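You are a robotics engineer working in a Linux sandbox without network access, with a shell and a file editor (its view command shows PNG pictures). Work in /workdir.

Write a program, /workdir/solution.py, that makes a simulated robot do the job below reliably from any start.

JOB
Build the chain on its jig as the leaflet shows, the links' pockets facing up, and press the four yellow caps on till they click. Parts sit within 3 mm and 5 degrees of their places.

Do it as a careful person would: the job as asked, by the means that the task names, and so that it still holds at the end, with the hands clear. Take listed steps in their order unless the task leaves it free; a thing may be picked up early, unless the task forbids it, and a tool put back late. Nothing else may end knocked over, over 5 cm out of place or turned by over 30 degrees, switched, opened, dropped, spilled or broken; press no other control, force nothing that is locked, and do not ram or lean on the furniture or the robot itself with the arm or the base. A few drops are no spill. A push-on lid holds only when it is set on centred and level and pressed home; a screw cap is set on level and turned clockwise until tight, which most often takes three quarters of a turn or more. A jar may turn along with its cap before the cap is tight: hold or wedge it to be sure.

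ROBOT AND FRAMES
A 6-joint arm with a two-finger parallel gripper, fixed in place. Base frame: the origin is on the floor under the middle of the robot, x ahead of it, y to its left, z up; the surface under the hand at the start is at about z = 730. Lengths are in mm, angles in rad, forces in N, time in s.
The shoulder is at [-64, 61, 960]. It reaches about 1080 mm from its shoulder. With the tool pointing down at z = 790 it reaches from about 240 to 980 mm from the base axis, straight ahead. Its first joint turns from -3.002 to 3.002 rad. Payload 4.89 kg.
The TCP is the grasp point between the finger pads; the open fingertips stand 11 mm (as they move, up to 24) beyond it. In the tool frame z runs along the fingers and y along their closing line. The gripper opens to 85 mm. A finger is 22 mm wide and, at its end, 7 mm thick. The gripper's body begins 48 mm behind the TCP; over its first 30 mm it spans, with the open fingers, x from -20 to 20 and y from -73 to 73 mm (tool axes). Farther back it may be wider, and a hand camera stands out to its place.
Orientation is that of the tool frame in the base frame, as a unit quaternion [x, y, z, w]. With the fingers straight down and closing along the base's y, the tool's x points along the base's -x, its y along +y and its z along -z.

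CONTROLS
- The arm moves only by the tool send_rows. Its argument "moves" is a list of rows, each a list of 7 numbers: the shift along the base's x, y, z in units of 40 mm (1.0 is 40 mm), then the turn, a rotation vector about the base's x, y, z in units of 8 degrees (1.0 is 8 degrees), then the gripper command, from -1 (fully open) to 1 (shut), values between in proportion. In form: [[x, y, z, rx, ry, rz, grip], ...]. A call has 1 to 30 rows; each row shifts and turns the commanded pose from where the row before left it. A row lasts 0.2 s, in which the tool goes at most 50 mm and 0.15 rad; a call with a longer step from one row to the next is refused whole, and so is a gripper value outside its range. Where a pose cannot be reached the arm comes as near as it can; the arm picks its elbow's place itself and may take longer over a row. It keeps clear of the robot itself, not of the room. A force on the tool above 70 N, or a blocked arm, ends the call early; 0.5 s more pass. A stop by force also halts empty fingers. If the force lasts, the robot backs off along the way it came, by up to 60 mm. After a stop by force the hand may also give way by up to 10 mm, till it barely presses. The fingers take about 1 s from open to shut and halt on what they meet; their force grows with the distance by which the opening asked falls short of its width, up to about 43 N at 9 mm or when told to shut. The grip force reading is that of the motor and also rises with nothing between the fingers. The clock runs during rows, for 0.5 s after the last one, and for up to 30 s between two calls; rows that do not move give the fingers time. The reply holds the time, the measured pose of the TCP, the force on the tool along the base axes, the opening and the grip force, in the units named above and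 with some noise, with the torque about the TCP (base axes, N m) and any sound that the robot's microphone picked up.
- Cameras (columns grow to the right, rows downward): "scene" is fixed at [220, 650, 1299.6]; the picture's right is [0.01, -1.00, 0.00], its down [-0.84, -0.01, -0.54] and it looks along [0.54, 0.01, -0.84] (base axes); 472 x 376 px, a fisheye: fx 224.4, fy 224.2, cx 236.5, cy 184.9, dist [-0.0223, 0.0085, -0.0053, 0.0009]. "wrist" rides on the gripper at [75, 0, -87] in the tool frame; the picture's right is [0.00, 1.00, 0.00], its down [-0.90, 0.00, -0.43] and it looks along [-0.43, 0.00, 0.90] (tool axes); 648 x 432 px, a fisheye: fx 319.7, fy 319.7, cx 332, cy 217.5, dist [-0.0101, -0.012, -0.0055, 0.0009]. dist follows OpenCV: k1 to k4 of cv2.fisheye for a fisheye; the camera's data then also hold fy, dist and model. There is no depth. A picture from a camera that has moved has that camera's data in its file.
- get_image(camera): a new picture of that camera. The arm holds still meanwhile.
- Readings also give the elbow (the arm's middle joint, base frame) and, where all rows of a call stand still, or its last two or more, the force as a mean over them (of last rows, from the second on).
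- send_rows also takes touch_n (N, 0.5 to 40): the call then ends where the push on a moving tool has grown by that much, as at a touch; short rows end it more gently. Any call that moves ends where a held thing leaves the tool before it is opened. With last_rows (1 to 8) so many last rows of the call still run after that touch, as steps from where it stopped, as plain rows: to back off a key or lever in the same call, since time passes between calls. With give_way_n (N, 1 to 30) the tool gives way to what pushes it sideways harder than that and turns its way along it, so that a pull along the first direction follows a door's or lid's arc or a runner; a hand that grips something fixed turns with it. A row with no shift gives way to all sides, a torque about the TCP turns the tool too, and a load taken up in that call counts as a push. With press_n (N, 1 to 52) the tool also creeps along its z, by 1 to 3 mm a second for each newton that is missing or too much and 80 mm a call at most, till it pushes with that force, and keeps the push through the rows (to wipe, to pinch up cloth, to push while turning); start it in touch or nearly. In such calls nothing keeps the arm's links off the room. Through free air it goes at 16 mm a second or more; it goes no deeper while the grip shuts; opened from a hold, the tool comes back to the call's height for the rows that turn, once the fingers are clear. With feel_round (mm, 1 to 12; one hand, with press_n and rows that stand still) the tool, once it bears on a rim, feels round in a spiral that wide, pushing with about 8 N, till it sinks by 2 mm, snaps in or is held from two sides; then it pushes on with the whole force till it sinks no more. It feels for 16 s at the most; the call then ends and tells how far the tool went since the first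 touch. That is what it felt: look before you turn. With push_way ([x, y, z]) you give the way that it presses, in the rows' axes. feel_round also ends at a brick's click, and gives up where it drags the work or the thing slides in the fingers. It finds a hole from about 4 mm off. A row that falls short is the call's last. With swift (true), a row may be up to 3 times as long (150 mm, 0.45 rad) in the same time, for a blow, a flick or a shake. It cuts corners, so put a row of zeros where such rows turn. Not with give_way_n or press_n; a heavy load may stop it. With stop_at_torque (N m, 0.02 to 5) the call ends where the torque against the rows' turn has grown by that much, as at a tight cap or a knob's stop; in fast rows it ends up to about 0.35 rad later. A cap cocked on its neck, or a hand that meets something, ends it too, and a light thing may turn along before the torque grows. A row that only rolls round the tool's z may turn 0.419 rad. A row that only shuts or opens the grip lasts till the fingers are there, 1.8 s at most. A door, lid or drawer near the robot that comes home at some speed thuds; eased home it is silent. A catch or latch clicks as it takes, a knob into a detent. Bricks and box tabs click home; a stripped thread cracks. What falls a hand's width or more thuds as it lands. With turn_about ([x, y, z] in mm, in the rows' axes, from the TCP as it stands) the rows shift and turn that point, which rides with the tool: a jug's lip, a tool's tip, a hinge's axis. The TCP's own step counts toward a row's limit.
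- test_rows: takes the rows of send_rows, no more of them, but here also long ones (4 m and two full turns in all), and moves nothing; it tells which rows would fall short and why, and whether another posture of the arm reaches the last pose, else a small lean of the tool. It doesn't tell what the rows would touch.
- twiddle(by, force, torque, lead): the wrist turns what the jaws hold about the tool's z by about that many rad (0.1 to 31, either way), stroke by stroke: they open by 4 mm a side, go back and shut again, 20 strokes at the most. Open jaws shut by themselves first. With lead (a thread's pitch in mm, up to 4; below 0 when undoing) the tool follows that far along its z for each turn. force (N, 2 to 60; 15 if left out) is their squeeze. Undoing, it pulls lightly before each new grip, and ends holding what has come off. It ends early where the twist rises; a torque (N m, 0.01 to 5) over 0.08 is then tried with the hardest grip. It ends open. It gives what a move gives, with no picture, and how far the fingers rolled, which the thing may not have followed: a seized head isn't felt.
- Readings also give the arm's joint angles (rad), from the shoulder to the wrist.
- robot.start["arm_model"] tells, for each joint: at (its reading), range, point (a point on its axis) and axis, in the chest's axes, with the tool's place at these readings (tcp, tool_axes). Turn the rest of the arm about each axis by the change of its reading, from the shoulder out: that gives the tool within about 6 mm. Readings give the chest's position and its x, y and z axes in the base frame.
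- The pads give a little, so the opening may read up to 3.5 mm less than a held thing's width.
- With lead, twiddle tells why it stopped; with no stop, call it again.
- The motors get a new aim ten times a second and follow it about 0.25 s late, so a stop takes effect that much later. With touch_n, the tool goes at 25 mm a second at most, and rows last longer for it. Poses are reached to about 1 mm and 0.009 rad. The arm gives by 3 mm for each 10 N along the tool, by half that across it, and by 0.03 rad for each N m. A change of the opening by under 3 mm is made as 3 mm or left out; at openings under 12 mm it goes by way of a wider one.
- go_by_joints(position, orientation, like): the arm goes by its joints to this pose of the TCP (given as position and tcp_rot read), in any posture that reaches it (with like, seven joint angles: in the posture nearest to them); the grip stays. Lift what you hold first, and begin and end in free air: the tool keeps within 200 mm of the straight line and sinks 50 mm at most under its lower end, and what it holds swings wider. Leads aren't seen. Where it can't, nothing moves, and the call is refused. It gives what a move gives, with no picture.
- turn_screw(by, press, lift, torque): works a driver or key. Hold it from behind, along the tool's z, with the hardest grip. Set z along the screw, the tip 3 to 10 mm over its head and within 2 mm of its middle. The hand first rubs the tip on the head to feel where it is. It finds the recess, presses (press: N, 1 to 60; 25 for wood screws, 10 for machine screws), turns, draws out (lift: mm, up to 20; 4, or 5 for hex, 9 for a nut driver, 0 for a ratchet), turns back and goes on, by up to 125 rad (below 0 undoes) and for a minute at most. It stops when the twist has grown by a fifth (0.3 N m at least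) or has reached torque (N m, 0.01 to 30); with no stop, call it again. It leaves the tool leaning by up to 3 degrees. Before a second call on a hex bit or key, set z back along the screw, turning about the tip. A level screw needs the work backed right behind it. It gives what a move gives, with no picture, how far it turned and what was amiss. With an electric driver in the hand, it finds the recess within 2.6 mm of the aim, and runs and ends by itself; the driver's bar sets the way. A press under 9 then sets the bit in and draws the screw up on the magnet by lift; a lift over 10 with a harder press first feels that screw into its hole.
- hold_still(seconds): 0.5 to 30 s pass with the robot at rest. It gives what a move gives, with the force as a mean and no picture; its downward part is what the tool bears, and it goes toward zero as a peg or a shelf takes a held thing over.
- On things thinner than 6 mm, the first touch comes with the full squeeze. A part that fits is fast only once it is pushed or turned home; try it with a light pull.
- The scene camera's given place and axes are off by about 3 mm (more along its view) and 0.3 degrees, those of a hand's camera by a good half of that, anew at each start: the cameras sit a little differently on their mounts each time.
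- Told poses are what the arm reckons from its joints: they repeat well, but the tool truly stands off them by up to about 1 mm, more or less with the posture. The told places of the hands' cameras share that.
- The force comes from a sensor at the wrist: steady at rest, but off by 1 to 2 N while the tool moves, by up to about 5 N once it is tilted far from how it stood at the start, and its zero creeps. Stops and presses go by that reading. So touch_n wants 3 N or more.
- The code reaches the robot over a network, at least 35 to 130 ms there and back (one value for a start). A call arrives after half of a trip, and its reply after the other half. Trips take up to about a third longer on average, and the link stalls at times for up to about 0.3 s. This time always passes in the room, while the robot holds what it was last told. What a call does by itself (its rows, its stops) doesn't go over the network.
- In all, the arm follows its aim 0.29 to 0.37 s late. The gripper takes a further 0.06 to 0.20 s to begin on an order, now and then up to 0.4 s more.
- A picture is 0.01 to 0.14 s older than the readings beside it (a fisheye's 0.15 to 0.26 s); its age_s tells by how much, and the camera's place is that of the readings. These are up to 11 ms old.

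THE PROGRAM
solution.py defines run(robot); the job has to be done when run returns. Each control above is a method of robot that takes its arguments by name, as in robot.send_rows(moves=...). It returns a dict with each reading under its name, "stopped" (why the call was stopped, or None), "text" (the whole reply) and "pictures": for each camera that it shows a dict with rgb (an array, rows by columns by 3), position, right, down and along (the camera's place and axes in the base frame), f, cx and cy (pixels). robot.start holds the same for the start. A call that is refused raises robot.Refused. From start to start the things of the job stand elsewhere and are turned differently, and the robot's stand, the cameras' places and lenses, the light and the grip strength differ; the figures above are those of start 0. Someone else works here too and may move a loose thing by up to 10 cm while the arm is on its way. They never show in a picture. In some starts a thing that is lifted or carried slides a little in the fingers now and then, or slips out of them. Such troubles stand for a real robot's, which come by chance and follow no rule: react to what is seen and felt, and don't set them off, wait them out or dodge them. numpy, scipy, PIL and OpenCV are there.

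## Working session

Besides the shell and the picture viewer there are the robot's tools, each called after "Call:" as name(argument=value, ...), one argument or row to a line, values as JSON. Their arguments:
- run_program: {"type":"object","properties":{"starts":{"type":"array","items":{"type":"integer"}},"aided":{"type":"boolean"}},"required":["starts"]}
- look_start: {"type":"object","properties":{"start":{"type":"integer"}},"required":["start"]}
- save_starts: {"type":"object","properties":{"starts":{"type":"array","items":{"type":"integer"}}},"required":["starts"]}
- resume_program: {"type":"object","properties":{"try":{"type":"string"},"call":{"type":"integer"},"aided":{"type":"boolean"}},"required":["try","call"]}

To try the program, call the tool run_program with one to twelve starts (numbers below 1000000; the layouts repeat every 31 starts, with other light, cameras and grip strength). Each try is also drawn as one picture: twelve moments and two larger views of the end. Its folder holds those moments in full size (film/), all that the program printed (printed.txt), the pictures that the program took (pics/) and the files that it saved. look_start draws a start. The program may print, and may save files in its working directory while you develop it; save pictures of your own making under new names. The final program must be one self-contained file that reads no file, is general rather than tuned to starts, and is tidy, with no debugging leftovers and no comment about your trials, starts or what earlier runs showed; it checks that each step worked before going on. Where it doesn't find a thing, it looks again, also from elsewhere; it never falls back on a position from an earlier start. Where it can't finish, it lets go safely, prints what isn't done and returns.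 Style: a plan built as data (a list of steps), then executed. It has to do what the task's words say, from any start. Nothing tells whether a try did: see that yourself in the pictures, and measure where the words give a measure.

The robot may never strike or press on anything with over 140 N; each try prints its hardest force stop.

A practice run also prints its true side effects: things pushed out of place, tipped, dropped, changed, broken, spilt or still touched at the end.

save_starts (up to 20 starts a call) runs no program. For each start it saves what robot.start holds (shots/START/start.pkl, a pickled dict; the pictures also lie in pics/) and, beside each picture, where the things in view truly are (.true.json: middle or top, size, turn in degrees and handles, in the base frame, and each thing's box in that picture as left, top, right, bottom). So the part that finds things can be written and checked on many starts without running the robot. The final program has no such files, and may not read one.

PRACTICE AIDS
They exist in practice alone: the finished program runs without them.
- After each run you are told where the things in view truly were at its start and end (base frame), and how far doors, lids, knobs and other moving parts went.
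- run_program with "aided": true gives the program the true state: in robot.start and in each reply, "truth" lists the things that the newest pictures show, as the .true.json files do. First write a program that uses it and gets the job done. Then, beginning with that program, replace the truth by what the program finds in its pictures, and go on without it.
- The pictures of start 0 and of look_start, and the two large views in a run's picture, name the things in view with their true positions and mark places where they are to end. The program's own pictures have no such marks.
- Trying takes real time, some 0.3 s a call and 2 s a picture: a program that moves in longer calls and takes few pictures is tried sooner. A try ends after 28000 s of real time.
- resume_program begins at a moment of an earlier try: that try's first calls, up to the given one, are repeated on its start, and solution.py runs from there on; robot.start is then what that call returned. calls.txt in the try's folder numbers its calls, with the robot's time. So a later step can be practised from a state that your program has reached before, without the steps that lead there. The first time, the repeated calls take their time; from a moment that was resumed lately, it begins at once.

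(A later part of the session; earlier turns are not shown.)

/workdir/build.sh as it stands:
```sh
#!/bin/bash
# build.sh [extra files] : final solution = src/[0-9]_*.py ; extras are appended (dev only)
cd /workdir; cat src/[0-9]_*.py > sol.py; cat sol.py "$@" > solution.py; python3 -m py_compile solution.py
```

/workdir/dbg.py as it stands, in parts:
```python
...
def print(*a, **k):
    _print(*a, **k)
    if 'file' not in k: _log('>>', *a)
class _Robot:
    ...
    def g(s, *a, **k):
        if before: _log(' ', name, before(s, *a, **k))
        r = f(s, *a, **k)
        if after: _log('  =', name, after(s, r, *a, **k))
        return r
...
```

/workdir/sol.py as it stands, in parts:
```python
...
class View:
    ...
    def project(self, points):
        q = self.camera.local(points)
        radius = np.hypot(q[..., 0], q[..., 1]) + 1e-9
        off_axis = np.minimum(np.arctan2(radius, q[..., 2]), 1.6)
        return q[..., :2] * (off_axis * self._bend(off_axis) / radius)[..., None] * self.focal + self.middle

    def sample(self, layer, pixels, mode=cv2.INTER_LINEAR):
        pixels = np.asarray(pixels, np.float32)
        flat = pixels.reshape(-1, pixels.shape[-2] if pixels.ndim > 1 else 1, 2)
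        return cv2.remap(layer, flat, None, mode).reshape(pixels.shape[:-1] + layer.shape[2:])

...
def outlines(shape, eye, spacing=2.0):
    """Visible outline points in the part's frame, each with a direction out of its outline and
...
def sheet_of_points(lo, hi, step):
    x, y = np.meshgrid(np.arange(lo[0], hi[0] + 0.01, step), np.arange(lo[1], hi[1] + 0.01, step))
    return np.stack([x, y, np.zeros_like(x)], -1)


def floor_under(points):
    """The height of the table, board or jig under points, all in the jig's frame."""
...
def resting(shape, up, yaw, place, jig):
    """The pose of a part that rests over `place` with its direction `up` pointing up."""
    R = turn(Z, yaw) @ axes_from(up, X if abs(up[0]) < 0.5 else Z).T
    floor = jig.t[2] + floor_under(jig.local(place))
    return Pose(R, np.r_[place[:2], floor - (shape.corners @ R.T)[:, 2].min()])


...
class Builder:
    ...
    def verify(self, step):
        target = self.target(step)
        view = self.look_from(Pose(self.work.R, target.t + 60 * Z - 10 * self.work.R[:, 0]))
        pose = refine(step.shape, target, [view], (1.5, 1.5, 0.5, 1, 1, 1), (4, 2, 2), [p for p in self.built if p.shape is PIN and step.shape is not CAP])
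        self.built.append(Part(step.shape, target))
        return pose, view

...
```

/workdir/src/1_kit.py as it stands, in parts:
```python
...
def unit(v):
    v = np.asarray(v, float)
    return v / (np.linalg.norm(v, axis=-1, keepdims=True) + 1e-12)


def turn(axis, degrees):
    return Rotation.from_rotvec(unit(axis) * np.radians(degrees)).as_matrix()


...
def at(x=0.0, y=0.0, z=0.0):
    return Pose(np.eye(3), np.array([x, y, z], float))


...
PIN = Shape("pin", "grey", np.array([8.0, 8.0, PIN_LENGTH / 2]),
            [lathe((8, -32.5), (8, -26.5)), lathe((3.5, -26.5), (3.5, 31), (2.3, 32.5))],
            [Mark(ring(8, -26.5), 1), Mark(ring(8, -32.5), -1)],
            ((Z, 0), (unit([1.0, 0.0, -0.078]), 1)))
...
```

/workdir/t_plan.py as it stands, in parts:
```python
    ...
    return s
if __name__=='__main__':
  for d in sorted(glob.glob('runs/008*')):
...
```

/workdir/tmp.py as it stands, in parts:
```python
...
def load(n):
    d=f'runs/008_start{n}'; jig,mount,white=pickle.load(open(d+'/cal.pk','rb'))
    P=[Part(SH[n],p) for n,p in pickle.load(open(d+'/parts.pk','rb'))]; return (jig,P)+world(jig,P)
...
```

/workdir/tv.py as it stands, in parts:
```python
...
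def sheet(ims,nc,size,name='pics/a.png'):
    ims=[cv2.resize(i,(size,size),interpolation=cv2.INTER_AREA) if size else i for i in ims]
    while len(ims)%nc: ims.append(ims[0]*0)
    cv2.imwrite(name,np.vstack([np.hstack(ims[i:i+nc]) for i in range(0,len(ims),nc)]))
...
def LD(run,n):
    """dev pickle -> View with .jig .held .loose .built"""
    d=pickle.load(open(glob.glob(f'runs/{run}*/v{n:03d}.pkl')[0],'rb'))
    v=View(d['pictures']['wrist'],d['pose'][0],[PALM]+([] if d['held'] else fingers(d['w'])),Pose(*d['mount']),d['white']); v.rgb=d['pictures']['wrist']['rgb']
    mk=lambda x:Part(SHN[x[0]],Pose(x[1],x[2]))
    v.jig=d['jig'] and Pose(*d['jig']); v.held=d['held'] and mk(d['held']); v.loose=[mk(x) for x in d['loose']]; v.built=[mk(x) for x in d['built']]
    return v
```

```bash
cd /workdir && cat src/6_job.py dbg.py tv.py
```

```text
# ---------------------------------------------------------------------------------------------
# The job
# ---------------------------------------------------------------------------------------------

@dataclass(frozen=True)
class Step:
    """Put a part on the jig with its middle at x and its underside at this height."""
    title: str
    shape: Shape
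    x: float
    height: float


PLAN = [
    *(Step(f"pin {n} into its socket", PIN, x, -SOCKET_DEPTH) for n, x in enumerate(SOCKETS, 1)),
    Step("lower blue link onto pins 1 and 2", BLUE_LINK, -68, 0),
    Step("lower blue link onto pins 3 and 4", BLUE_LINK, 68, 0),
    Step("roller onto pin 1", ROLLER, SOCKETS[0], LAYER),
    Step("roller onto pin 4", ROLLER, SOCKETS[3], LAYER),
    Step("red link onto pins 2 and 3", RED_LINK, 0, LAYER),
    Step("upper blue link onto pins 1 and 2", BLUE_LINK, -68, 2 * LAYER),
    Step("upper blue link onto pins 3 and 4", BLUE_LINK, 68, 2 * LAYER),
    *(Step(f"cap onto pin {n}", CAP, x, 3 * LAYER) for n, x in enumerate(SOCKETS, 1)),
]

# Places of the camera over the board for a survey, and for a wider one when a part is missing.
SURVEY = [(-260, 20), (0, 20), (260, 20)]
WIDE_SURVEY = [(-380, 130), (-340, -130), (0, -130), (340, -130), (380, 130), (0, 70)]
TRIES = 10


class Builder:
    def __init__(self, robot):
        self.arm = Arm(robot)
        self.jig = self.work = None
        self.loose, self.built = [], []

    # ----- getting about -----

    def on_board(self, boxes):
        return [Box(self.jig * piece.pose, piece.half) for piece in boxes]

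    def obstacles(self, but=None):
        """The floors, and everything that stands on them."""
        return self.on_board(FLOORS), self.on_board(FIXTURES) + [part.box for part in self.loose + self.built if part is not but]

    def near_leaflet(self, pose):
        return self.jig is not None and gaps(pose.R, pose.t, fingers(MAX_OPENING) + BODY, self.on_board([LEAFLET]))[0] < 10

    def travel(self, goal):
        """Up, across and down; by way of the jig if the leaflet is in the way."""
        arm = self.arm
        start, end = arm.raised(arm.pose), arm.raised(goal)
        way = [arm.raised(pose) for pose in sweep(start, end)]
        if any(self.near_leaflet(pose) for pose in way[1:-1]):
            hub = with_roll(self.jig((0, 0, 110)), -Z, (roll_of(start) + roll_of(end)) / 2)
            way = [arm.raised(pose) for pose in sweep(start, hub) + sweep(hub, end)]
        rise = [start] * 2 if np.linalg.norm(start.t - arm.pose.t) > 5 else []
        arm.follow(rise + way + ([end, goal] if np.linalg.norm(goal.t - end.t) > 0.1 else []))

    def look_from(self, pose):
        self.travel(self.arm.raised(pose))
        return self.arm.look()

    def overview(self, x, y):
        R = self.jig.R @ turn(X, -12) @ axes_from(-Z, -Y)
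        return self.look_from(Pose(R, self.jig((x, y, 335)) - R @ CAMERA.t))

    # ----- finding things -----

    def find_the_jig(self):
        """Sweep the table for the jig, then measure it closely and calibrate the camera on it."""
        arm = self.arm
        arm.grip(MAX_OPENING)
        height = max(arm.pose.t[2], TABLE_Z + 350)
        arm.follow([drawn_in(Pose(arm.pose.R, np.r_[arm.pose.t[:2], height]))])
        bearing = np.degrees(np.arctan2(*(arm.pose.t - SHOULDER)[1::-1]))
        for radius, swing in product((600, 480, 720), (0, 30, -30, 60, -60)):
            self.jig = None
            self.jig = find_jig(self.look_from(with_roll(np.r_[(SHOULDER + radius * heading(bearing + swing))[:2], height], -Z, 0)))
            self.jig = self.jig and find_jig(self.overview(0, 0))
            if not self.jig:
                continue
            level = [Pose(self.jig.R @ axes_from(-Z, x), self.jig((0, 0, 90))) for x in (X, -X, -Y)]
            self.work, opposite = sorted(level[:2], key=lambda pose: abs(roll_of(pose)))
            views = [self.look_from(pose) for pose in (opposite * at(x=-30), level[2] * at(x=-40), self.work * at(x=-70), self.work * at(x=20))]
            self.jig, arm.mount, arm.white = calibrate(self.jig, views)
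            return
        raise Setback("the jig is nowhere to be seen")

    def survey(self, spots):
        views = [self.overview(x, y) for x, y in spots]
        self.loose = [part for colour in ("blue", "red", "yellow")
                      for part in find_parts(colour, views, self.jig, (-540, -280), (540, 370), self.built)]
        self.loose += pins_in_holders(views, self.jig)

    def close_views(self, part):
        """Two pictures of a part, from left and right; a lying round part is seen from both ends."""
        centre, options = part.pose.t, []
        lying = part.shape.round and abs(part.pose.up[2]) < 0.5
        for lean, roll in product((0, 0.2, 0.4, 0.7), range(-150, 151, 30)):
            R = with_roll(centre, unit(lean * unit((centre - SHOULDER) * [1, 1, 0]) - Z), roll).R
            poses = [Pose(R, centre - R @ (20, y, 112)) for y in (65, -65)]
            cost = 10 * lean + abs(roll - roll_of(self.arm.pose)) / 90 - 5 * lying * abs(R[:, 1] @ part.pose.up)
            options.append((cost + 100 * sum(not reachable(pose) or self.near_leaflet(pose) for pose in poses), poses))
        poses = min(options, key=lambda option: option[0])[1]
        return [self.look_from(pose) for pose in sorted(poses, key=lambda pose: np.linalg.norm(pose.t - self.arm.pose.t))]

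    def measure(self, part):
        """Look closely at a loose part and update its pose; gives whether it is there."""
        views = self.close_views(part)
        others = [other for other in self.loose + self.built if other is not part]
        yaw = np.degrees(np.arctan2(*part.pose.R[1::-1, 0]))
        if part.shape is PIN:
            found = Part(PIN, refine(PIN, part.pose, views, (1, 1, 0, 0, 0, 0), (3, 2)))
            found = found if plausible(found, views, self.jig) else None
        else:
            found = fit_part([part.shape], part.pose.t, yaw, views, self.jig, others)
        if found:
            part.pose = found.pose
        return bool(found)

    def choose(self, shape):
        """A loose part of this shape that the hand can take, and the grasp for it."""
        for spots in (None, SURVEY, WIDE_SURVEY):
            if spots:
                self.survey(spots)
            for part in sorted((part for part in self.loose if part.shape is shape),
                               key=lambda part: 500 * rest_of(shape, part.pose)[1] + np.linalg.norm(part.pose.t - self.jig.t)):
                if not self.measure(part):
                    if not spots:
                        break
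                    self.loose.remove(part)
                elif grasp := plan_grasp(part, self.jig, *self.obstacles(but=part)):
                    return part, grasp
        raise Setback(f"no {shape.name} can be seen and reached")

    # ----- handling -----

    def pick(self, part, grasp):
        arm, ready = self.arm, backed(grasp.tool, STANDOFF)
        view = self.look_from(ready)
        if view.at(view.clear, part.pose(part.shape.corners)).mean() > 0.7:
            now = Part(part.shape, refine(part.shape, part.pose, [view], (1, 1, 1, 0, 0, 0), (3, 2)))
            if not plausible(now, [view], self.jig):
                raise Setback(f"the {part.shape.name} is no longer where it was")
        arm.grip(grasp.opening)
        arm.follow([ready])
        arm.align(ready)
        if arm.advance(grasp.tool.t - arm.pose.t, 6) and np.linalg.norm(grasp.tool.t - arm.pose.t) > 3:
            raise Setback(f"the fingers met something on their way to the {part.shape.name}")
        centre = arm.pose.local(part.pose.t) * [1, 0, 1]
        arm.grip(0)
        if abs(arm.opening - grasp.width) > 3:
            arm.grip(grasp.opening)
            raise Setback(f"the fingers missed the {part.shape.name}")
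        self.loose.remove(part)
        arm.held = Part(part.shape, Pose(grasp.held.pose.R, centre))

    def let_go(self):
        arm = self.arm
        part, arm.held = Part(arm.held.shape, arm.pose * arm.held.pose), None
        arm.grip(arm.opening + 14)
        arm.follow([backed(arm.pose, STANDOFF)])
        return part

    def put_down(self, rest):
        self.travel(rest.moved(15 * Z))
        self.arm.advance(rest.t - self.arm.pose.t, 4)
        self.loose.append(self.let_go())

    def inspect(self):
        """Measure how the part sits in the fingers, allowing for a slide or a swing between the pads."""
        arm, shape = self.arm, self.arm.held.shape
        view = arm.look()
        prior = view.tool * arm.held.pose
        steady = refine(shape, prior, [view], (1.2, 0.6, 0.6, 0.3, 0.5, 0.5), (4, 2, 2))
        slid = [refine(shape, prior.nudged([0, 0, -z, 0, np.radians(pitch), 0]), [view], (3, 0.6, 3, 0.3, 8, 0.5), (6, 4, 2, 2))
                for z, pitch in product((0, 5), (0, -12, 12))]
        best = max([steady] + slid, key=lambda pose: merit(Part(shape, pose), [view]) * (1.15 if pose is steady else 1))
        arm.held = Part(shape, view.tool.inverse() * best)
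        return support(shape, best, [view])

    def seating(self, target):
        """The tool's pose that puts the held part at its target."""
        held = self.arm.held
        R = shortest_turn(self.work.R @ held.pose.up, Z) @ self.work.R
        if not held.shape.round:
            length = R @ held.pose.R[:, 0]
            R = shortest_turn(length, target.R[:, 0] * np.sign(length @ target.R[:, 0])) @ R
        return Pose(R, target.t - R @ held.pose.t)

    def target(self, step):
        return self.jig * at(step.x, 0, step.height + step.shape.half[2])

    def insert(self, step):
        arm, target = self.arm, self.target(step)
        entry = (0 if step.shape is PIN else PIN_TOP) - step.height

        def above():
            return (arm.pose * arm.held.pose).t[2] - target.t[2]

        self.travel(arm.raised(self.seating(target.moved(75 * self.jig.R[:, 1]))))
        self.inspect()
        hover = self.seating(target).moved((entry + 4) * Z)
        self.travel(hover)
        arm.align(hover)
        arm.advance(-(above() + 3) * Z, 6)
        if step.shape is CAP:
            arm.send(arm.rows() * 20, press_n=35)
        elif above() > 3:
            arm.send(arm.rows() * 3, press_n=10, feel_round=3)
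        if above() > 3:
            raise Setback(f"the {step.shape.name} did not go on")
        self.let_go()

    def verify(self, step):
        target = self.target(step)
        view = self.look_from(Pose(self.work.R, target.t + 60 * Z - 10 * self.work.R[:, 0]))
        pose = refine(step.shape, target, [view], (1.5, 1.5, 0.5, 1, 1, 1), (4, 2, 2), [p for p in self.built if p.shape is PIN and step.shape is not CAP])
        self.built.append(Part(step.shape, target))
        return pose, view

    def recover(self):
        arm = self.arm
        if arm.held:
            raise RuntimeError("held")
        arm.grip(min(arm.opening + 14, MAX_OPENING))
        arm.follow([arm.raised(arm.pose)])
        arm.grip(MAX_OPENING)
        self.loose = []

    def do(self, step):
        for _ in range(TRIES):
            try:
                self.arm.grip(MAX_OPENING)
                part, grasp = self.choose(step.shape)
                self.pick(part, grasp)
                if grasp.rest:
                    self.put_down(grasp.rest)
                    self.arm.follow([self.arm.raised(self.arm.pose)])
                    continue
                self.insert(step)
                self.verify(step)
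                return
            except Setback as setback:
                print(f"{step.title}: {setback}")
                self.recover()
        raise Setback("gave up")


def run(robot):
    builder = Builder(robot)
    builder.find_the_jig()
    for step in PLAN:
        builder.do(step)


# ---- development hooks ----
import pickle as _pk, time as _tm, traceback as _tb
np.set_printoptions(precision=1, suppress=True, linewidth=220)
_N = {'pic': 0, 'call': 0}; _B = {}; _LOG = open('log.txt', 'w')
def _log(*a): print(*a, file=_LOG, flush=True)
_print = print
def print(*a, **k):
    _print(*a, **k)
    if 'file' not in k: _log('>>', *a)
class _Robot:
    def __init__(s, r): s.r = r; s.start = r.start
    def __getattr__(s, n): return getattr(s.r, n)
    def send_rows(s, **k):
        r = s.r.send_rows(**k); _N['call'] += 1
        ex = ' '.join(l for l in r['text'].split('\n') if not l.startswith(('time', 'posi', 'tcp', 'contact', 'ft_', 'grip', 'joint', 'elbow', 'chest')))
        ex = ex.replace("the force on the tool changed by as much as was asked; the commanded pose now lies on the row's line, as far along as the tool got", 'TOUCH')
        o = {a: b for a, b in k.items() if a != 'moves'}; m = np.array(k['moves'])
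        b = _B['b']; p = b.jig.local(r['position']) if b.jig else np.array(r['position'])
        _log(f"      c{_N['call']} t{r['time_s']:.0f} n{len(m)} d{m[:,:3].sum(0)*40} {o or ''} -> {p} w{r['grip_width']} F{r['contact_force']} {ex[:260]}")
        return r
    def get_image(s, **k):
        r = s.r.get_image(**k); _N['call'] += 1; _N['pic'] += 1; b = _B['b']; a = b.arm
        _pk.dump(dict(pictures=r['pictures'], pose=(a.pose.t, None), w=a.opening, truth=r.get('truth'), mount=(a.mount.R, a.mount.t), white=a.white,
                      jig=b.jig and (b.jig.R, b.jig.t), held=a.held and (a.held.shape.name, a.held.pose.R, a.held.pose.t),
                      loose=[(p.shape.name, p.pose.R, p.pose.t) for p in b.loose], built=[(p.shape.name, p.pose.R, p.pose.t) for p in b.built]), open(f"v{_N['pic']:03d}.pkl", 'wb'))
        _log(f"      c{_N['call']} pic v{_N['pic']:03d}")
        return r
def _P(p):
    j = _B['b'].jig
    return f"{p.shape.name}{j.local(p.pose.t)}T{angle(p.pose.up, Z):.0f}"
def _H(p): return f"{p.pose.t} pitch {np.degrees(np.arctan2(p.pose.up[0], -p.pose.up[2])):.1f} roll {np.degrees(np.arcsin(p.pose.up[1])):.1f}"
def _wrap(name, before=None, after=None):
    f = getattr(Builder, name, None)
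    if f is None: return
    def g(s, *a, **k):
        if before: _log(' ', name, before(s, *a, **k))
        r = f(s, *a, **k)
        if after: _log('  =', name, after(s, r, *a, **k))
        return r
    setattr(Builder, name, g)
_wrap('do', lambda s, st: f"===== {st.title} real {_tm.time()-_N['t0']:.0f}")
_wrap('find_the_jig', None, lambda s, r: f"{s.jig.t} yaw {np.degrees(np.arctan2(*s.jig.R[1::-1,0])):.2f} mount {s.arm.mount.t-CAMERA.t} white {list(np.round(s.arm.white*100))}")
_wrap('survey', None, lambda s, r, *a: f"{len(s.loose)} " + ' '.join(_P(p) for p in s.loose))
_wrap('measure', lambda s, p: _P(p), lambda s, r, p: f"{r} {_P(p)}")
_wrap('pick', lambda s, p, g: f"pitch {angle(g.tool.up,-Z):.0f} roll {roll_of(g.tool):.0f} open {g.opening:.0f} tool {s.jig.local(g.tool.t)} held {_H(g.held)} rest {g.rest and (s.jig.local(g.rest.t), round(angle(g.rest.up,-Z)))}", lambda s, r, p, g: _H(s.arm.held))
_wrap('inspect', None, lambda s, r, *a: f"{r} {s.arm.held and _H(s.arm.held)}")
_wrap('let_go', lambda s: _P(Part(s.arm.held.shape, s.arm.pose * s.arm.held.pose)))
_wrap('verify', None, lambda s, r, st: f"off {s.target(st).local(r[0].t)} sup {support(st.shape, r[0], [r[1]]):.2f}")
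_init = Builder.__init__
def _i(s, robot): _B['b'] = s; _init(s, _Robot(robot))
Builder.__init__ = _i
_run = run
def run(robot):
    _N['t0'] = _tm.time()
    try: _run(robot)
    except BaseException: _print(_tb.format_exc()[-1500:]); _log(_tb.format_exc())
    _log('END real', round(_tm.time() - _N['t0']))
from sol import *
import pickle,glob,json
def LV(f,mount=CAMERA,white=(0,0),hand=None):
    d=pickle.load(open(f,'rb')); v=View(d['pictures']['wrist'],d['pose'][0],fingers(d.get('w',85))+[PALM] if hand is None else hand,mount,white); v.rgb=d['pictures']['wrist']['rgb']; return v
def draw(v,shape,pose,K=4,half=None,edges=True,covers=(),text=''):
    uv=v.project(pose(shape.corners)); o=np.round((uv.min(0)+uv.max(0))/2); h=half or int(np.ptp(uv,axis=0).max()/2+10)
    im=cv2.getRectSubPix(np.ascontiguousarray(v.rgb[:,:,::-1]),(2*h+1,2*h+1),(float(o[0]),float(o[1]))); im=(255*(im/255.)**.7).astype(np.uint8)
    im=cv2.resize(im,None,fx=K,fy=K,interpolation=cv2.INTER_CUBIC)
    P,e,n,off,st=edges_of(shape,pose,v,2.0,covers)
    for q,ee,s in zip(v.project(pose(P)),e,st):
        cv2.circle(im,tuple(np.round((q-o+h+.5)*K-.5).astype(int).tolist()),1,(0,255,0) if s==s else (128,128,128),-1)
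        if edges and s>0.05: cv2.circle(im,tuple(np.round((ee-o+h+.5)*K-.5).astype(int).tolist()),1,(255,0,255),-1)
    cv2.putText(im,text,(2,12),0,0.45,(255,255,255),1)
    return im
def sheet(ims,nc,size,name='pics/a.png'):
    ims=[cv2.resize(i,(size,size),interpolation=cv2.INTER_AREA) if size else i for i in ims]
    while len(ims)%nc: ims.append(ims[0]*0)
    cv2.imwrite(name,np.vstack([np.hstack(ims[i:i+nc]) for i in range(0,len(ims),nc)]))
SHN={s.name:s for s in (BLUE_LINK,RED_LINK,ROLLER,CAP,PIN)}
def LD(run,n):
    """dev pickle -> View with .jig .held .loose .built"""
    d=pickle.load(open(glob.glob(f'runs/{run}*/v{n:03d}.pkl')[0],'rb'))
    v=View(d['pictures']['wrist'],d['pose'][0],[PALM]+([] if d['held'] else fingers(d['w'])),Pose(*d['mount']),d['white']); v.rgb=d['pictures']['wrist']['rgb']
    mk=lambda x:Part(SHN[x[0]],Pose(x[1],x[2]))
    v.jig=d['jig'] and Pose(*d['jig']); v.held=d['held'] and mk(d['held']); v.loose=[mk(x) for x in d['loose']]; v.built=[mk(x) for x in d['built']]
    return v
```

```bash
cd /workdir && ./build.sh dbg.py && ls runs | tail -30 && cat x_drop.py && cat t_find.py && ls runs/011_start3 && cat sv.py show.py
```

```text
002_start1
004_start0
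005_start0
006_start0
007_start0
008_start32
008_start42
008_start44
008_start48
008_start49
008_start61
009_start2
010_start9
011_start12
011_start19
011_start3


def _run(robot):
    b = Builder(robot); b.find_the_jig(); a = b.arm; J = b.jig; b.survey(SURVEY)
    rng = np.random.default_rng(int(J.t[0] + a.white[0] * 1000) % 1000)
    pins = [p for p in b.loose if p.shape is PIN]
    oth = [p for p in b.loose if p.shape is CAP][:2] + [p for p in b.loose if p.shape is ROLLER][:1]
    for i, p in enumerate(pins + oth):
        a.grip(85); g = plan_grasp(p, J, *b.obstacles(but=p))
        if not g or g.rest: continue
        try:
            ready = backed(g.tool, STANDOFF); a.grip(g.opening); b.travel(ready); a.advance(g.tool.t - a.pose.t, 6); a.grip(0)
            b.loose.remove(p); a.held = g.held
            q = J.local(p.pose.t); xy = [q[:2], q[:2] * [0.7, 0] + [0, 40], (rng.uniform(-100, 100), 75), q[:2] + rng.uniform(-10, 10, 2)][i] if i < 4 else q[:2]
            b.travel(a.raised(Pose(a.pose.R, J((*xy, 0))))); a.held = None; a.grip(40); print('dropped', p.shape.name, np.array(xy), end='; ')
        except Setback as e: print(e); a.grip(60); a.follow([a.raised(a.pose)])
    a.grip(85); print('first survey pic', _N['pic'] + 1); T = {}
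    for x, y in SURVEY + WIDE_SURVEY:
        b.overview(x, y)
        for t in _pk.load(open(f"v{_N['pic']:03d}.pkl", 'rb'))['truth']: T[t['name'], tuple(t['centre'])] = t
    _pk.dump(list(T.values()), open('truth.pk', 'wb'))
    for t in T.values():
        if t['name'] == 'chain pin': b.close_views(Part(PIN, at(*t['centre'])))
from tv import *
import time,sys
np.set_printoptions(precision=2,suppress=True,linewidth=200)
NM={'blue link':'blue link','red link':'red link','roller':'bronze roller','cap':'pin cap'}
def cmp(p,T):
    t=min(T,key=lambda t:np.linalg.norm(np.array(t['centre'])-p.pose.t))
    return f"{p.shape.name:9s} {p.pose.t} err {p.pose.t-t['centre']} tilt {angle(p.pose.up,Z):.0f}/{t['tilt']}"+('' if NM[p.shape.name]==t['name'] else ' WRONG '+t['name']),t
for d in sorted(glob.glob('runs/008*')):
    if len(sys.argv)>1 and d[-2:] not in sys.argv[1:]: continue
    T=pickle.load(open(d+'/truth.pk','rb'))
    t0=time.time(); jig=find_jig(LV(d+'/00_first.pkl')); t1=time.time()
    cal=sorted(glob.glob(d+'/*cal.pkl'))
    jig2,mount,white=calibrate(jig,[LV(f) for f in cal]); t2=time.time()
    dm=CAMERA.inverse()*mount
    print(d,jig.t,jig2.t,np.degrees(np.arctan2(*jig2.R[1::-1,0])).round(2),mount.t-CAMERA.t,np.degrees(Rotation.from_matrix(dm.R).as_rotvec()),white,[round(support(JIG,jig2,[LV(f,mount)]),2) for f in cal],round(t1-t0,1),round(t2-t1,1))
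    pickle.dump((jig2,mount,white),open(d+'/cal.pk','wb'))
    vs=[LV(f,mount,white) for f in sorted(glob.glob(d+'/*survey.pkl'))]
    t0=time.time(); P=[p for c in ('blue','red','yellow') for p in find_parts(c,vs,jig2,(-520,-260),(520,360))]
    print(' n',len(P),'time',round(time.time()-t0,1))
    for p in P:
        s,t=cmp(p,T); bad=np.abs(p.pose.t-t['centre']).max()>2 or abs(angle(p.pose.up,Z)-(t['tilt'] or 0))>5 or 'WRONG' in s
        if bad or t['tilt']: print('   ',s,'sup %.2f tint %.2f'%(support(p.shape,p.pose,vs),tint(p.shape,p.pose,vs)),'BAD' if bad else '')
calls.txt
film
film.png
log.txt
pics
printed.txt
solution.py
truth.pk
v001.pkl
v002.pkl
v003.pkl
v004.pkl
v005.pkl
v006.pkl
v007.pkl
v008.pkl
v009.pkl
v010.pkl
v011.pkl
v012.pkl
v013.pkl
v014.pkl
v015.pkl
v016.pkl
v017.pkl
v018.pkl
v019.pkl
v020.pkl
v021.pkl
v022.pkl
v023.pkl
v024.pkl
v025.pkl
v026.pkl
# sv.py RUN scale ncol n1 n2 ... -> pics/show.png
import sys,glob,subprocess
fs=[glob.glob(f'runs/{sys.argv[1]}*/v{int(n):03d}.pkl')[0] for n in sys.argv[4:]]
subprocess.run(['python3','show.py',sys.argv[2],sys.argv[3]]+fs)
import sys,pickle,glob,cv2,numpy as np
def load(f):
    if f.endswith('.png'): return cv2.imread(f)
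    d=pickle.load(open(f,'rb')); return list(d['pictures'].values())[0]['rgb'][:,:,::-1].copy()
sc=float(sys.argv[1]); nc=int(sys.argv[2]); fs=sys.argv[3:]
ims=[cv2.resize(load(f),None,fx=sc,fy=sc,interpolation=cv2.INTER_CUBIC if sc>1 else cv2.INTER_AREA) for f in fs]
h=max(i.shape[0] for i in ims); w=max(i.shape[1] for i in ims)
ims=[cv2.copyMakeBorder(i,0,h-i.shape[0],0,w-i.shape[1],0) for i in ims]
for i,f in zip(ims,fs): cv2.putText(i,f.split('/')[-1],(5,15),0,0.5,(0,255,255),1)
while len(ims)%nc: ims.append(ims[0]*0)
cv2.imwrite('pics/show.png',np.vstack([np.hstack(ims[i:i+nc]) for i in range(0,len(ims),nc)]))
```

```bash
cd /workdir && python3 - <<'E'
import pickle,glob
for r in sorted(glob.glob('runs/011_*')):
    t=pickle.load(open(r+'/truth.pk','rb'))
    print(r,type(t))
    for x in (t if isinstance(t,list) else t.items()):
        s=str(x)
        if 'pin' in s: print('  ',s[:260])
E
```

```text
runs/011_start12 <class 'list'>
   {'name': 'chain pin', 'centre': [506.0, 496.0, 775.0], 'size': [16.0, 16.0, 65.0], 'yaw': -45.0, 'tilt': 0, 'foot_top_z': [742.0, 807.0]}
   {'name': 'chain pin', 'centre': [209.0, 653.0, 751.0], 'size': [16.0, 16.0, 65.0], 'yaw': 78.0, 'tilt': 100, 'foot_top_z': [735.0, 766.0]}
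   {'name': 'chain pin', 'centre': [551.0, 311.0, 775.0], 'size': [16.0, 16.0, 65.0], 'yaw': -45.0, 'tilt': 0, 'foot_top_z': [742.0, 807.0]}
   {'name': 'chain pin', 'centre': [581.0, 373.0, 775.0], 'size': [16.0, 16.0, 65.0], 'yaw': -32.0, 'tilt': 0, 'foot_top_z': [742.0, 807.0]}
   {'name': 'pin cap', 'centre': [789.0, 311.0, 749.0], 'size': [18.0, 18.0, 14.0], 'yaw': 66.0, 'tilt': 0, 'foot_top_z': [742.0, 756.0]}
   {'name': 'pin cap', 'centre': [752.0, 441.0, 749.0], 'size': [18.0, 18.0, 14.0], 'yaw': 15.0, 'tilt': 0, 'foot_top_z': [742.0, 756.0]}
   {'name': 'pin cap', 'centre': [656.0, 514.0, 749.0], 'size': [18.0, 18.0, 14.0], 'yaw': -92.0, 'tilt': 0, 'foot_top_z': [742.0, 756.0]}
   {'name': 'pin cap', 'centre': [622.0, 550.0, 749.0], 'size': [18.0, 18.0, 14.0], 'yaw': -72.0, 'tilt': 0, 'foot_top_z': [742.0, 756.0]}
runs/011_start19 <class 'list'>
   {'name': 'chain pin', 'centre': [517.0, 606.0, 748.0], 'size': [16.0, 16.0, 65.0], 'yaw': -77.0, 'tilt': 95, 'foot_top_z': [735.0, 761.0]}
   {'name': 'chain pin', 'centre': [285.0, 642.0, 752.0], 'size': [16.0, 16.0, 65.0], 'yaw': 41.0, 'tilt': 90, 'foot_top_z': [743.0, 762.0]}
   {'name': 'chain pin', 'centre': [598.0, 370.0, 752.0], 'size': [16.0, 16.0, 65.0], 'yaw': -25.0, 'tilt': 90, 'foot_top_z': [743.0, 762.0]}
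   {'name': 'chain pin', 'centre': [618.0, 407.0, 775.0], 'size': [16.0, 16.0, 65.0], 'yaw': -45.0, 'tilt': 0, 'foot_top_z': [742.0, 807.0]}
   {'name': 'pin cap', 'centre': [796.0, 283.0, 749.0], 'size': [18.0, 18.0, 14.0], 'yaw': -46.0, 'tilt': 0, 'foot_top_z': [742.0, 756.0]}
   {'name': 'pin cap', 'centre': [738.0, 309.0, 749.0], 'size': [18.0, 18.0, 14.0], 'yaw': 121.0, 'tilt': 0, 'foot_top_z': [742.0, 756.0]}
   {'name': 'pin cap', 'centre': [683.0, 468.0, 749.0], 'size': [18.0, 18.0, 14.0], 'yaw': 95.0, 'tilt': 0, 'foot_top_z': [742.0, 756.0]}
   {'name': 'pin cap', 'centre': [651.0, 511.0, 749.0], 'size': [18.0, 18.0, 14.0], 'yaw': 77.0, 'tilt': 0, 'foot_top_z': [742.0, 756.0]}
runs/011_start3 <class 'list'>
   {'name': 'chain pin', 'centre': [583.0, 490.0, 775.0], 'size': [16.0, 16.0, 65.0], 'yaw': -45.0, 'tilt': 0, 'foot_top_z': [742.0, 807.0]}
   {'name': 'chain pin', 'centre': [319.0, 613.0, 752.0], 'size': [16.0, 16.0, 65.0], 'yaw': -135.0, 'tilt': 90, 'foot_top_z': [743.0, 762.0]}
   {'name': 'chain pin', 'centre': [621.0, 311.0, 775.0], 'size': [16.0, 16.0, 65.0], 'yaw': -46.0, 'tilt': 0, 'foot_top_z': [742.0, 807.0]}
   {'name': 'chain pin', 'centre': [653.0, 372.0, 775.0], 'size': [16.0, 16.0, 65.0], 'yaw': -44.0, 'tilt': 0, 'foot_top_z': [742.0, 807.0]}
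   {'name': 'pin cap', 'centre': [865.0, 360.0, 749.0], 'size': [18.0, 18.0, 14.0], 'yaw': 46.0, 'tilt': 0, 'foot_top_z': [742.0, 756.0]}
   {'name': 'pin cap', 'centre': [792.0, 437.0, 749.0], 'size': [18.0, 18.0, 14.0], 'yaw': -52.0, 'tilt': 0, 'foot_top_z': [742.0, 756.0]}
   {'name': 'pin cap', 'centre': [479.0, 577.0, 749.0], 'size': [18.0, 18.0, 14.0], 'yaw': -2.0, 'tilt': 0, 'foot_top_z': [742.0, 756.0]}
   {'name': 'pin cap', 'centre': [626.0, 500.0, 749.0], 'size': [18.0, 18.0, 14.0], 'yaw': 104.0, 'tilt': 0, 'foot_top_z': [742.0, 756.0]}
```

```bash
cd /workdir && python3 sv.py 011_start19 1 3 10 11 12 19 21 23
```

```text
(no output)
```

View /workdir/pics/show.png

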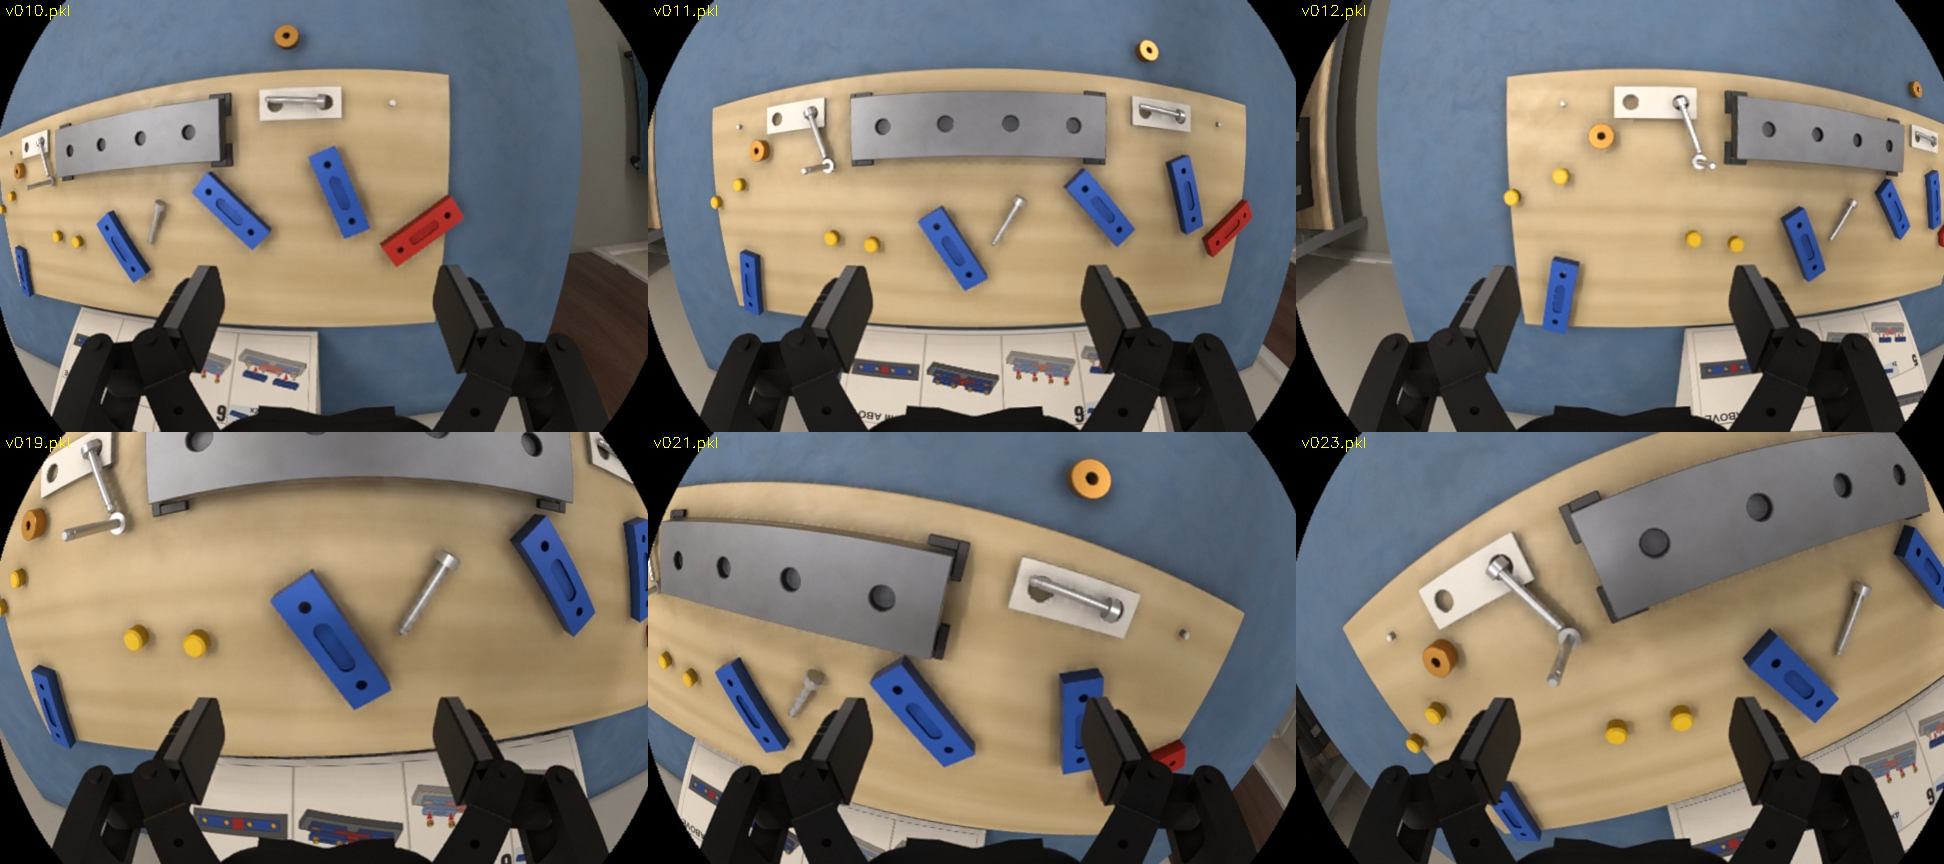

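```bash
cd /workdir
cat > t_an.py <<'E'
from tv import *
ims=[]
for r in ('011_start3','011_start12','011_start19'):
    v=LD(r,11)
    u=cv2.medianBlur(np.clip(v.image,0,255).astype(np.uint8),21).astype(np.float32)
    d=v.image-u; g=d.mean(2); m=np.sqrt(g**2+3*((d-g[...,None])**2).sum(2))/(u.mean(2)+25)
    col=cv2.dilate(np.uint8(v.masks['blue']|v.masks['red']|v.masks['yellow']),np.ones((5,5),np.uint8))
    ims+= [v.rgb[:,:,::-1][:330].copy(), cv2.cvtColor(np.uint8(np.clip(m/0.2,0,1)*255*v.clear*(1-col)),cv2.COLOR_GRAY2BGR)[:330]]
sheet(ims,2,None)
E
python3 t_an.py
```

```text
(no output)
```

View /workdir/pics/a.png

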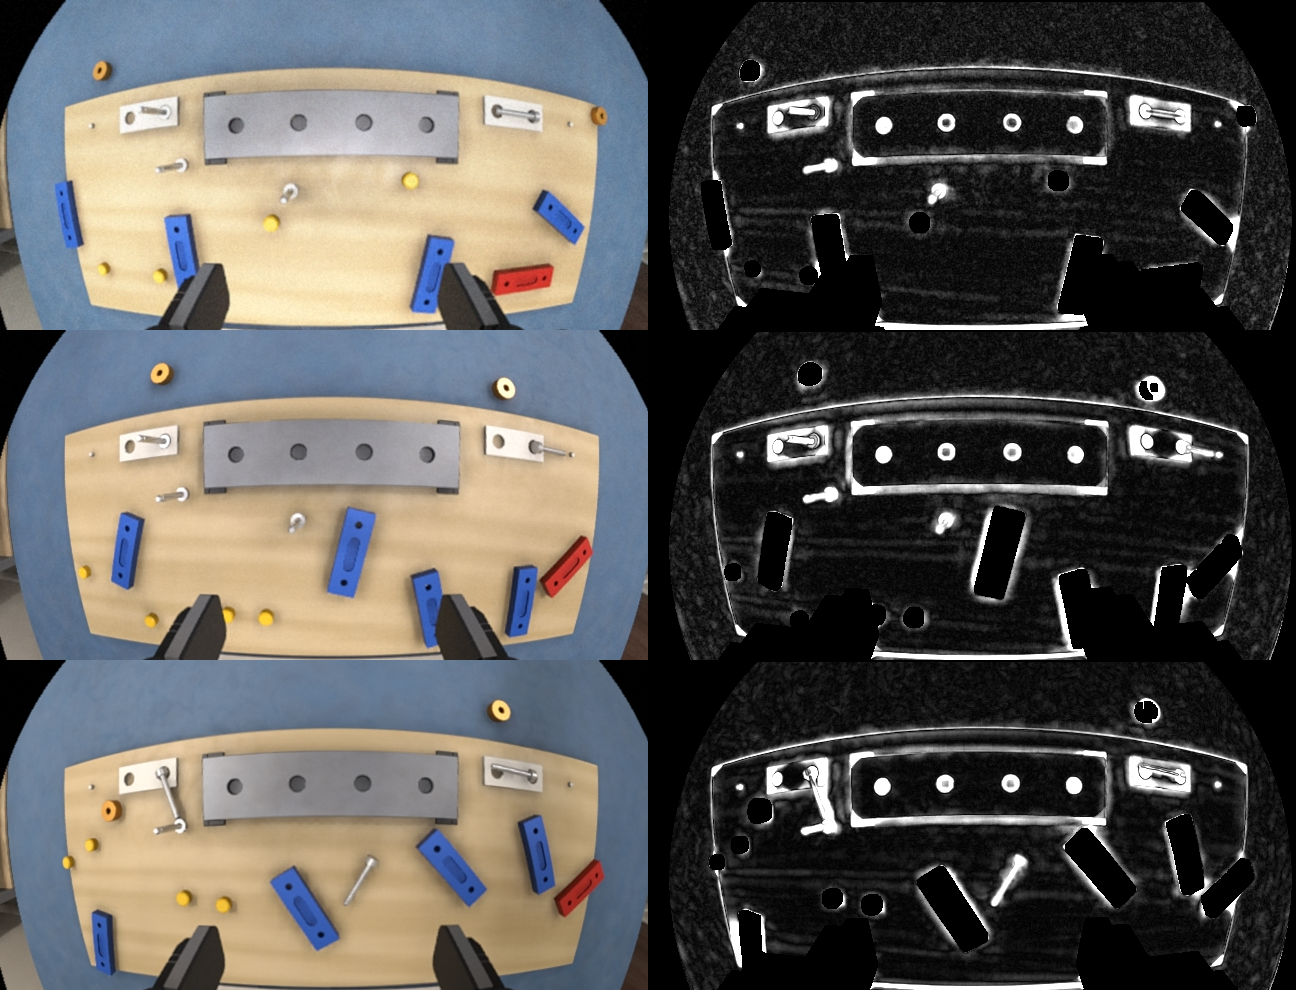

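```bash
cd /workdir && cat > t_an.py <<'E'
from tv import *
import time
def bars(v):
    logs=np.log(v.image+25); offs=sheet_of_points((-10,-10),(10,10),1.0); best=0
    for yaw in range(0,180,12):
        along,across=(offs@turn(Z,yaw)).T[:2]
        sides=[]
        for side in (-2.8,2.8):
            k=(across-side)*np.exp(-0.5*((along/4)**2+((across-side)/0.9)**2)); k-=k.mean()
            sides.append(np.linalg.norm(cv2.filter2D(logs,-1,2*k/abs(k).sum()),axis=2))
        best=np.maximum(best,np.minimum(*sides))
    return best
ims=[]
for r in ('011_start3','011_start12','011_start19'):
    v=LD(r,11); t=time.time(); m=bars(v); print(time.time()-t)
    col=cv2.dilate(np.uint8(v.masks['blue']|v.masks['red']|v.masks['yellow']),np.ones((3,3),np.uint8))
    v2=LD(r,12); m2=bars(v2)
    col2=cv2.dilate(np.uint8(v2.masks['blue']|v2.masks['red']|v2.masks['yellow']),np.ones((3,3),np.uint8))
    ims+= [cv2.cvtColor(np.uint8(np.clip(m/0.2,0,1)*255*v.clear*(1-col)),cv2.COLOR_GRAY2BGR)[:330], cv2.cvtColor(np.uint8(np.clip(m2/0.2,0,1)*255*v2.clear*(1-col2)),cv2.COLOR_GRAY2BGR)[:330]]
sheet(ims,2,None)
E
python3 t_an.py
```

```text
4.3840343952178955
4.419920444488525
4.384949445724487
```

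View /workdir/pics/a.png

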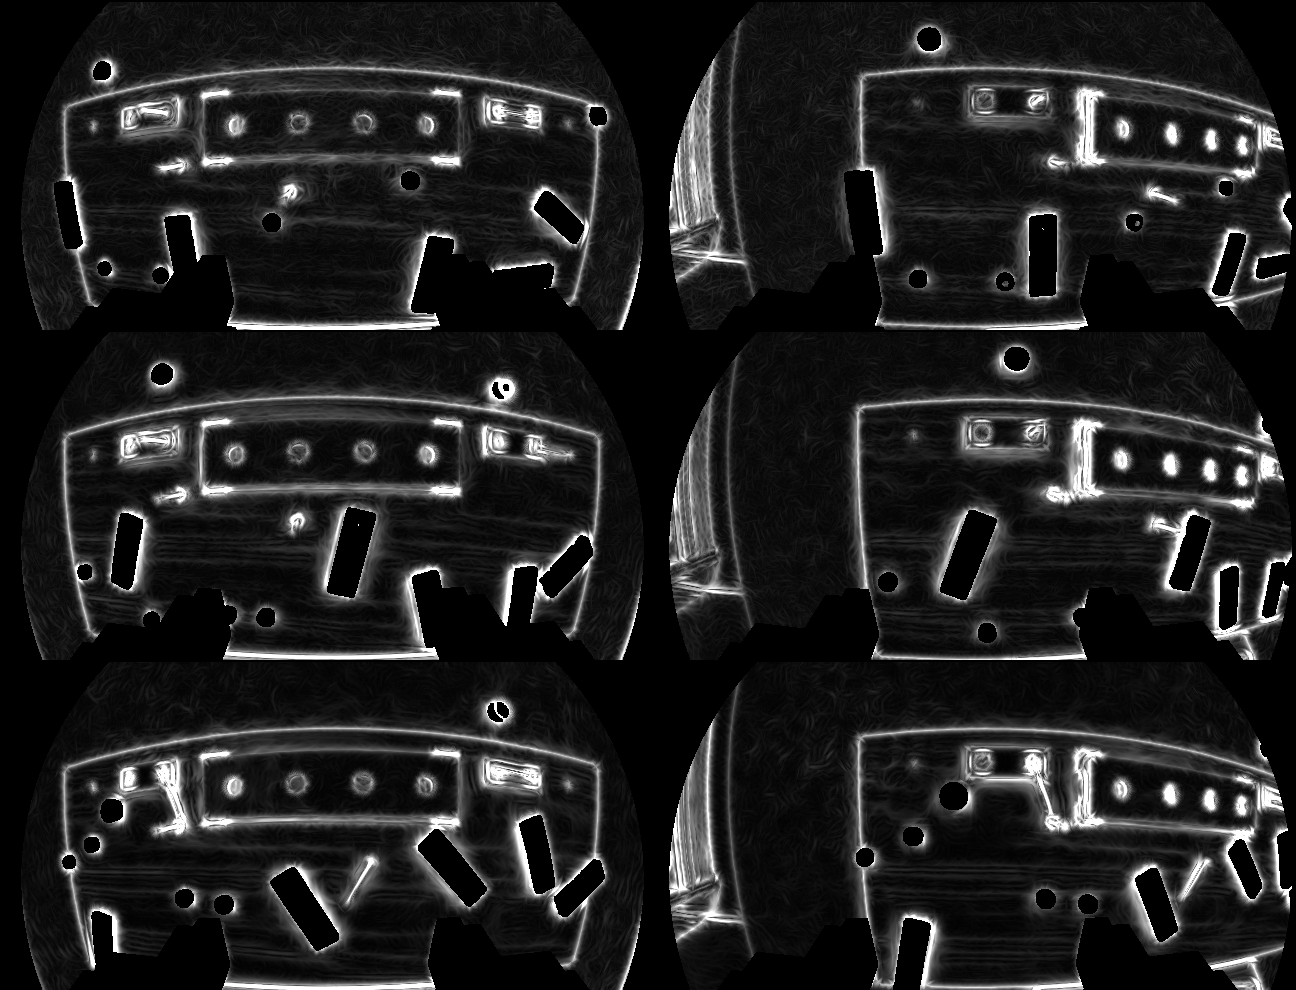

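```bash
cd /workdir && cat > t_pin.py <<'E'
from tv import *
import time,sys
np.set_printoptions(precision=1,suppress=True,linewidth=200)
def doubled(dx,dy): return unit(np.stack([dx**2-dy**2,2*dx*dy],-1))
def edge_field(view,points):
    pixels=view.project(points)
    logs=np.log(view.sample(view.image,pixels)+25)
    dx,dy=(cv2.Sobel(logs,-1,*order) for order in ((1,0),(0,1)))
    thin=cv2.Canny(np.int16(1000*dx),np.int16(1000*dy),120,240,L2gradient=True)>0
    thin&=view.sample(view.clear,pixels,cv2.INTER_NEAREST)>0
    return np.float32(unit(np.stack([(dx**2-dy**2).sum(2),2*(dx*dy).sum(2)],-1))*thin[...,None]), view.sample(view.clear,pixels,cv2.INTER_NEAREST)
def cands(views,jig,lo=(-540,-280),hi=(540,260),n=40):
    step=1.25
    points=sheet_of_points(lo,hi,step); 
    fl=floor_under(points); hold=(abs(abs(points[...,0])-227.5)<43.5)&(abs(points[...,1]+25)<18)
    points[...,2]=cv2.GaussianBlur(fl+4*hold,(0,0),3)+5.5
    F=[edge_field(v,jig(points)) for v in views]
    field=cv2.GaussianBlur(sum(f[0] for f in F)/np.maximum(sum(f[1] for f in F),2)[...,None].astype(np.float32),(0,0),0.8)
    out=[]; best=np.zeros(points.shape[:2],np.float32); which=np.zeros(points.shape[:2],int)
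    att=[(Z,0)]+[(PIN.rests[1][0],y) for y in range(0,360,8)]
    for i,(up,yaw) in enumerate(att):
        R=resting(PIN,up,yaw,jig.t,jig).R; R=jig.R.T@R
        p,o,_=outlines(PIN,R.T@Z*1e3,1.0); p,o=p@R.T,o@R.T
        T=np.zeros((57,57,2),np.float32); ij=np.round(p[:,:2]/step).astype(int)+28
        np.add.at(T,(ij[:,1],ij[:,0]),doubled(o[:,0],o[:,1])/len(p))
        s=cv2.matchTemplate(cv2.copyMakeBorder(field,28,28,28,28,0),T,cv2.TM_CCORR)
        which[s>best]=i; best=np.maximum(best,s)
    for _ in range(n):
        _,sc,_,(c,r)=cv2.minMaxLoc(best); out.append((sc,att[which[r,c]],jig(points[r,c])))
        cv2.circle(best,(c,r),6,0,-1)
    return out,field
if __name__=='__main__':
  ims=[]
  for r in ('011_start3','011_start12','011_start19'):
    T=[t for t in pickle.load(open(f'runs/{r}/truth.pk','rb')) if t['name']=='chain pin']
    for ns in ((10,11,12),range(13,19)):
        vs=[LD(r,n) for n in ns]; t0=time.time(); C,field=cands(vs,vs[0].jig); print(r,ns,round(time.time()-t0,1),'last score %.3f'%C[-1][0])
        for t in T:
            m=[(i,round(c[0],2),c[1][1] if c[1][0][2]<.5 else 'up',c[2][:2]-t['centre'][:2]) for i,c in enumerate(C) if np.linalg.norm(c[2][:2]-t['centre'][:2])<10]
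            print('  ',t['tilt'],t['yaw'],m)
        ims.append(np.uint8(np.clip(np.linalg.norm(field,axis=2)*600,0,255))[100:])
  sheet(ims,2,None)
E
python3 t_pin.py
```

```text
011_start3 (10, 11, 12) 7.8 last score 0.237
   0 -45.0 []
   90 -135.0 [(37, 0.24, 136, array([ 1.2, -1.4]))]
   0 -46.0 []
   0 -44.0 []
011_start3 range(13, 19) 7.7 last score 0.206
   0 -45.0 []
   90 -135.0 [(33, 0.21, 136, array([ 3. , -1.4]))]
   0 -46.0 []
   0 -44.0 []
011_start12 (10, 11, 12) 7.2 last score 0.237
   0 -45.0 []
   100 78.0 []
   0 -45.0 []
   0 -32.0 []
011_start12 range(13, 19) 7.7 last score 0.196
   0 -45.0 []
   100 78.0 [(37, 0.2, 136, array([ 0.1, -0.9]))]
   0 -45.0 []
   0 -32.0 []
011_start19 (10, 11, 12) 7.4 last score 0.213
   95 -77.0 [(15, 0.24, 16, array([-0.7, -1.6]))]
   90 41.0 [(10, 0.25, 128, array([ 4.2, -6.2])), (18, 0.23, 128, array([-0.2, -0. ])), (39, 0.21, 312, array([-4.6,  6.1]))]
   90 -25.0 []
   0 -45.0 []
011_start19 range(13, 19) 7.7 last score 0.200
   95 -77.0 [(39, 0.2, 8, array([-0.7,  1.9]))]
   90 41.0 [(1, 0.26, 312, array([ 0.7, -2.7])), (14, 0.22, 304, array([-2.9,  6.1])), (22, 0.21, 128, array([ 6.8, -7.1]))]
   90 -25.0 []
   0 -45.0 []
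```

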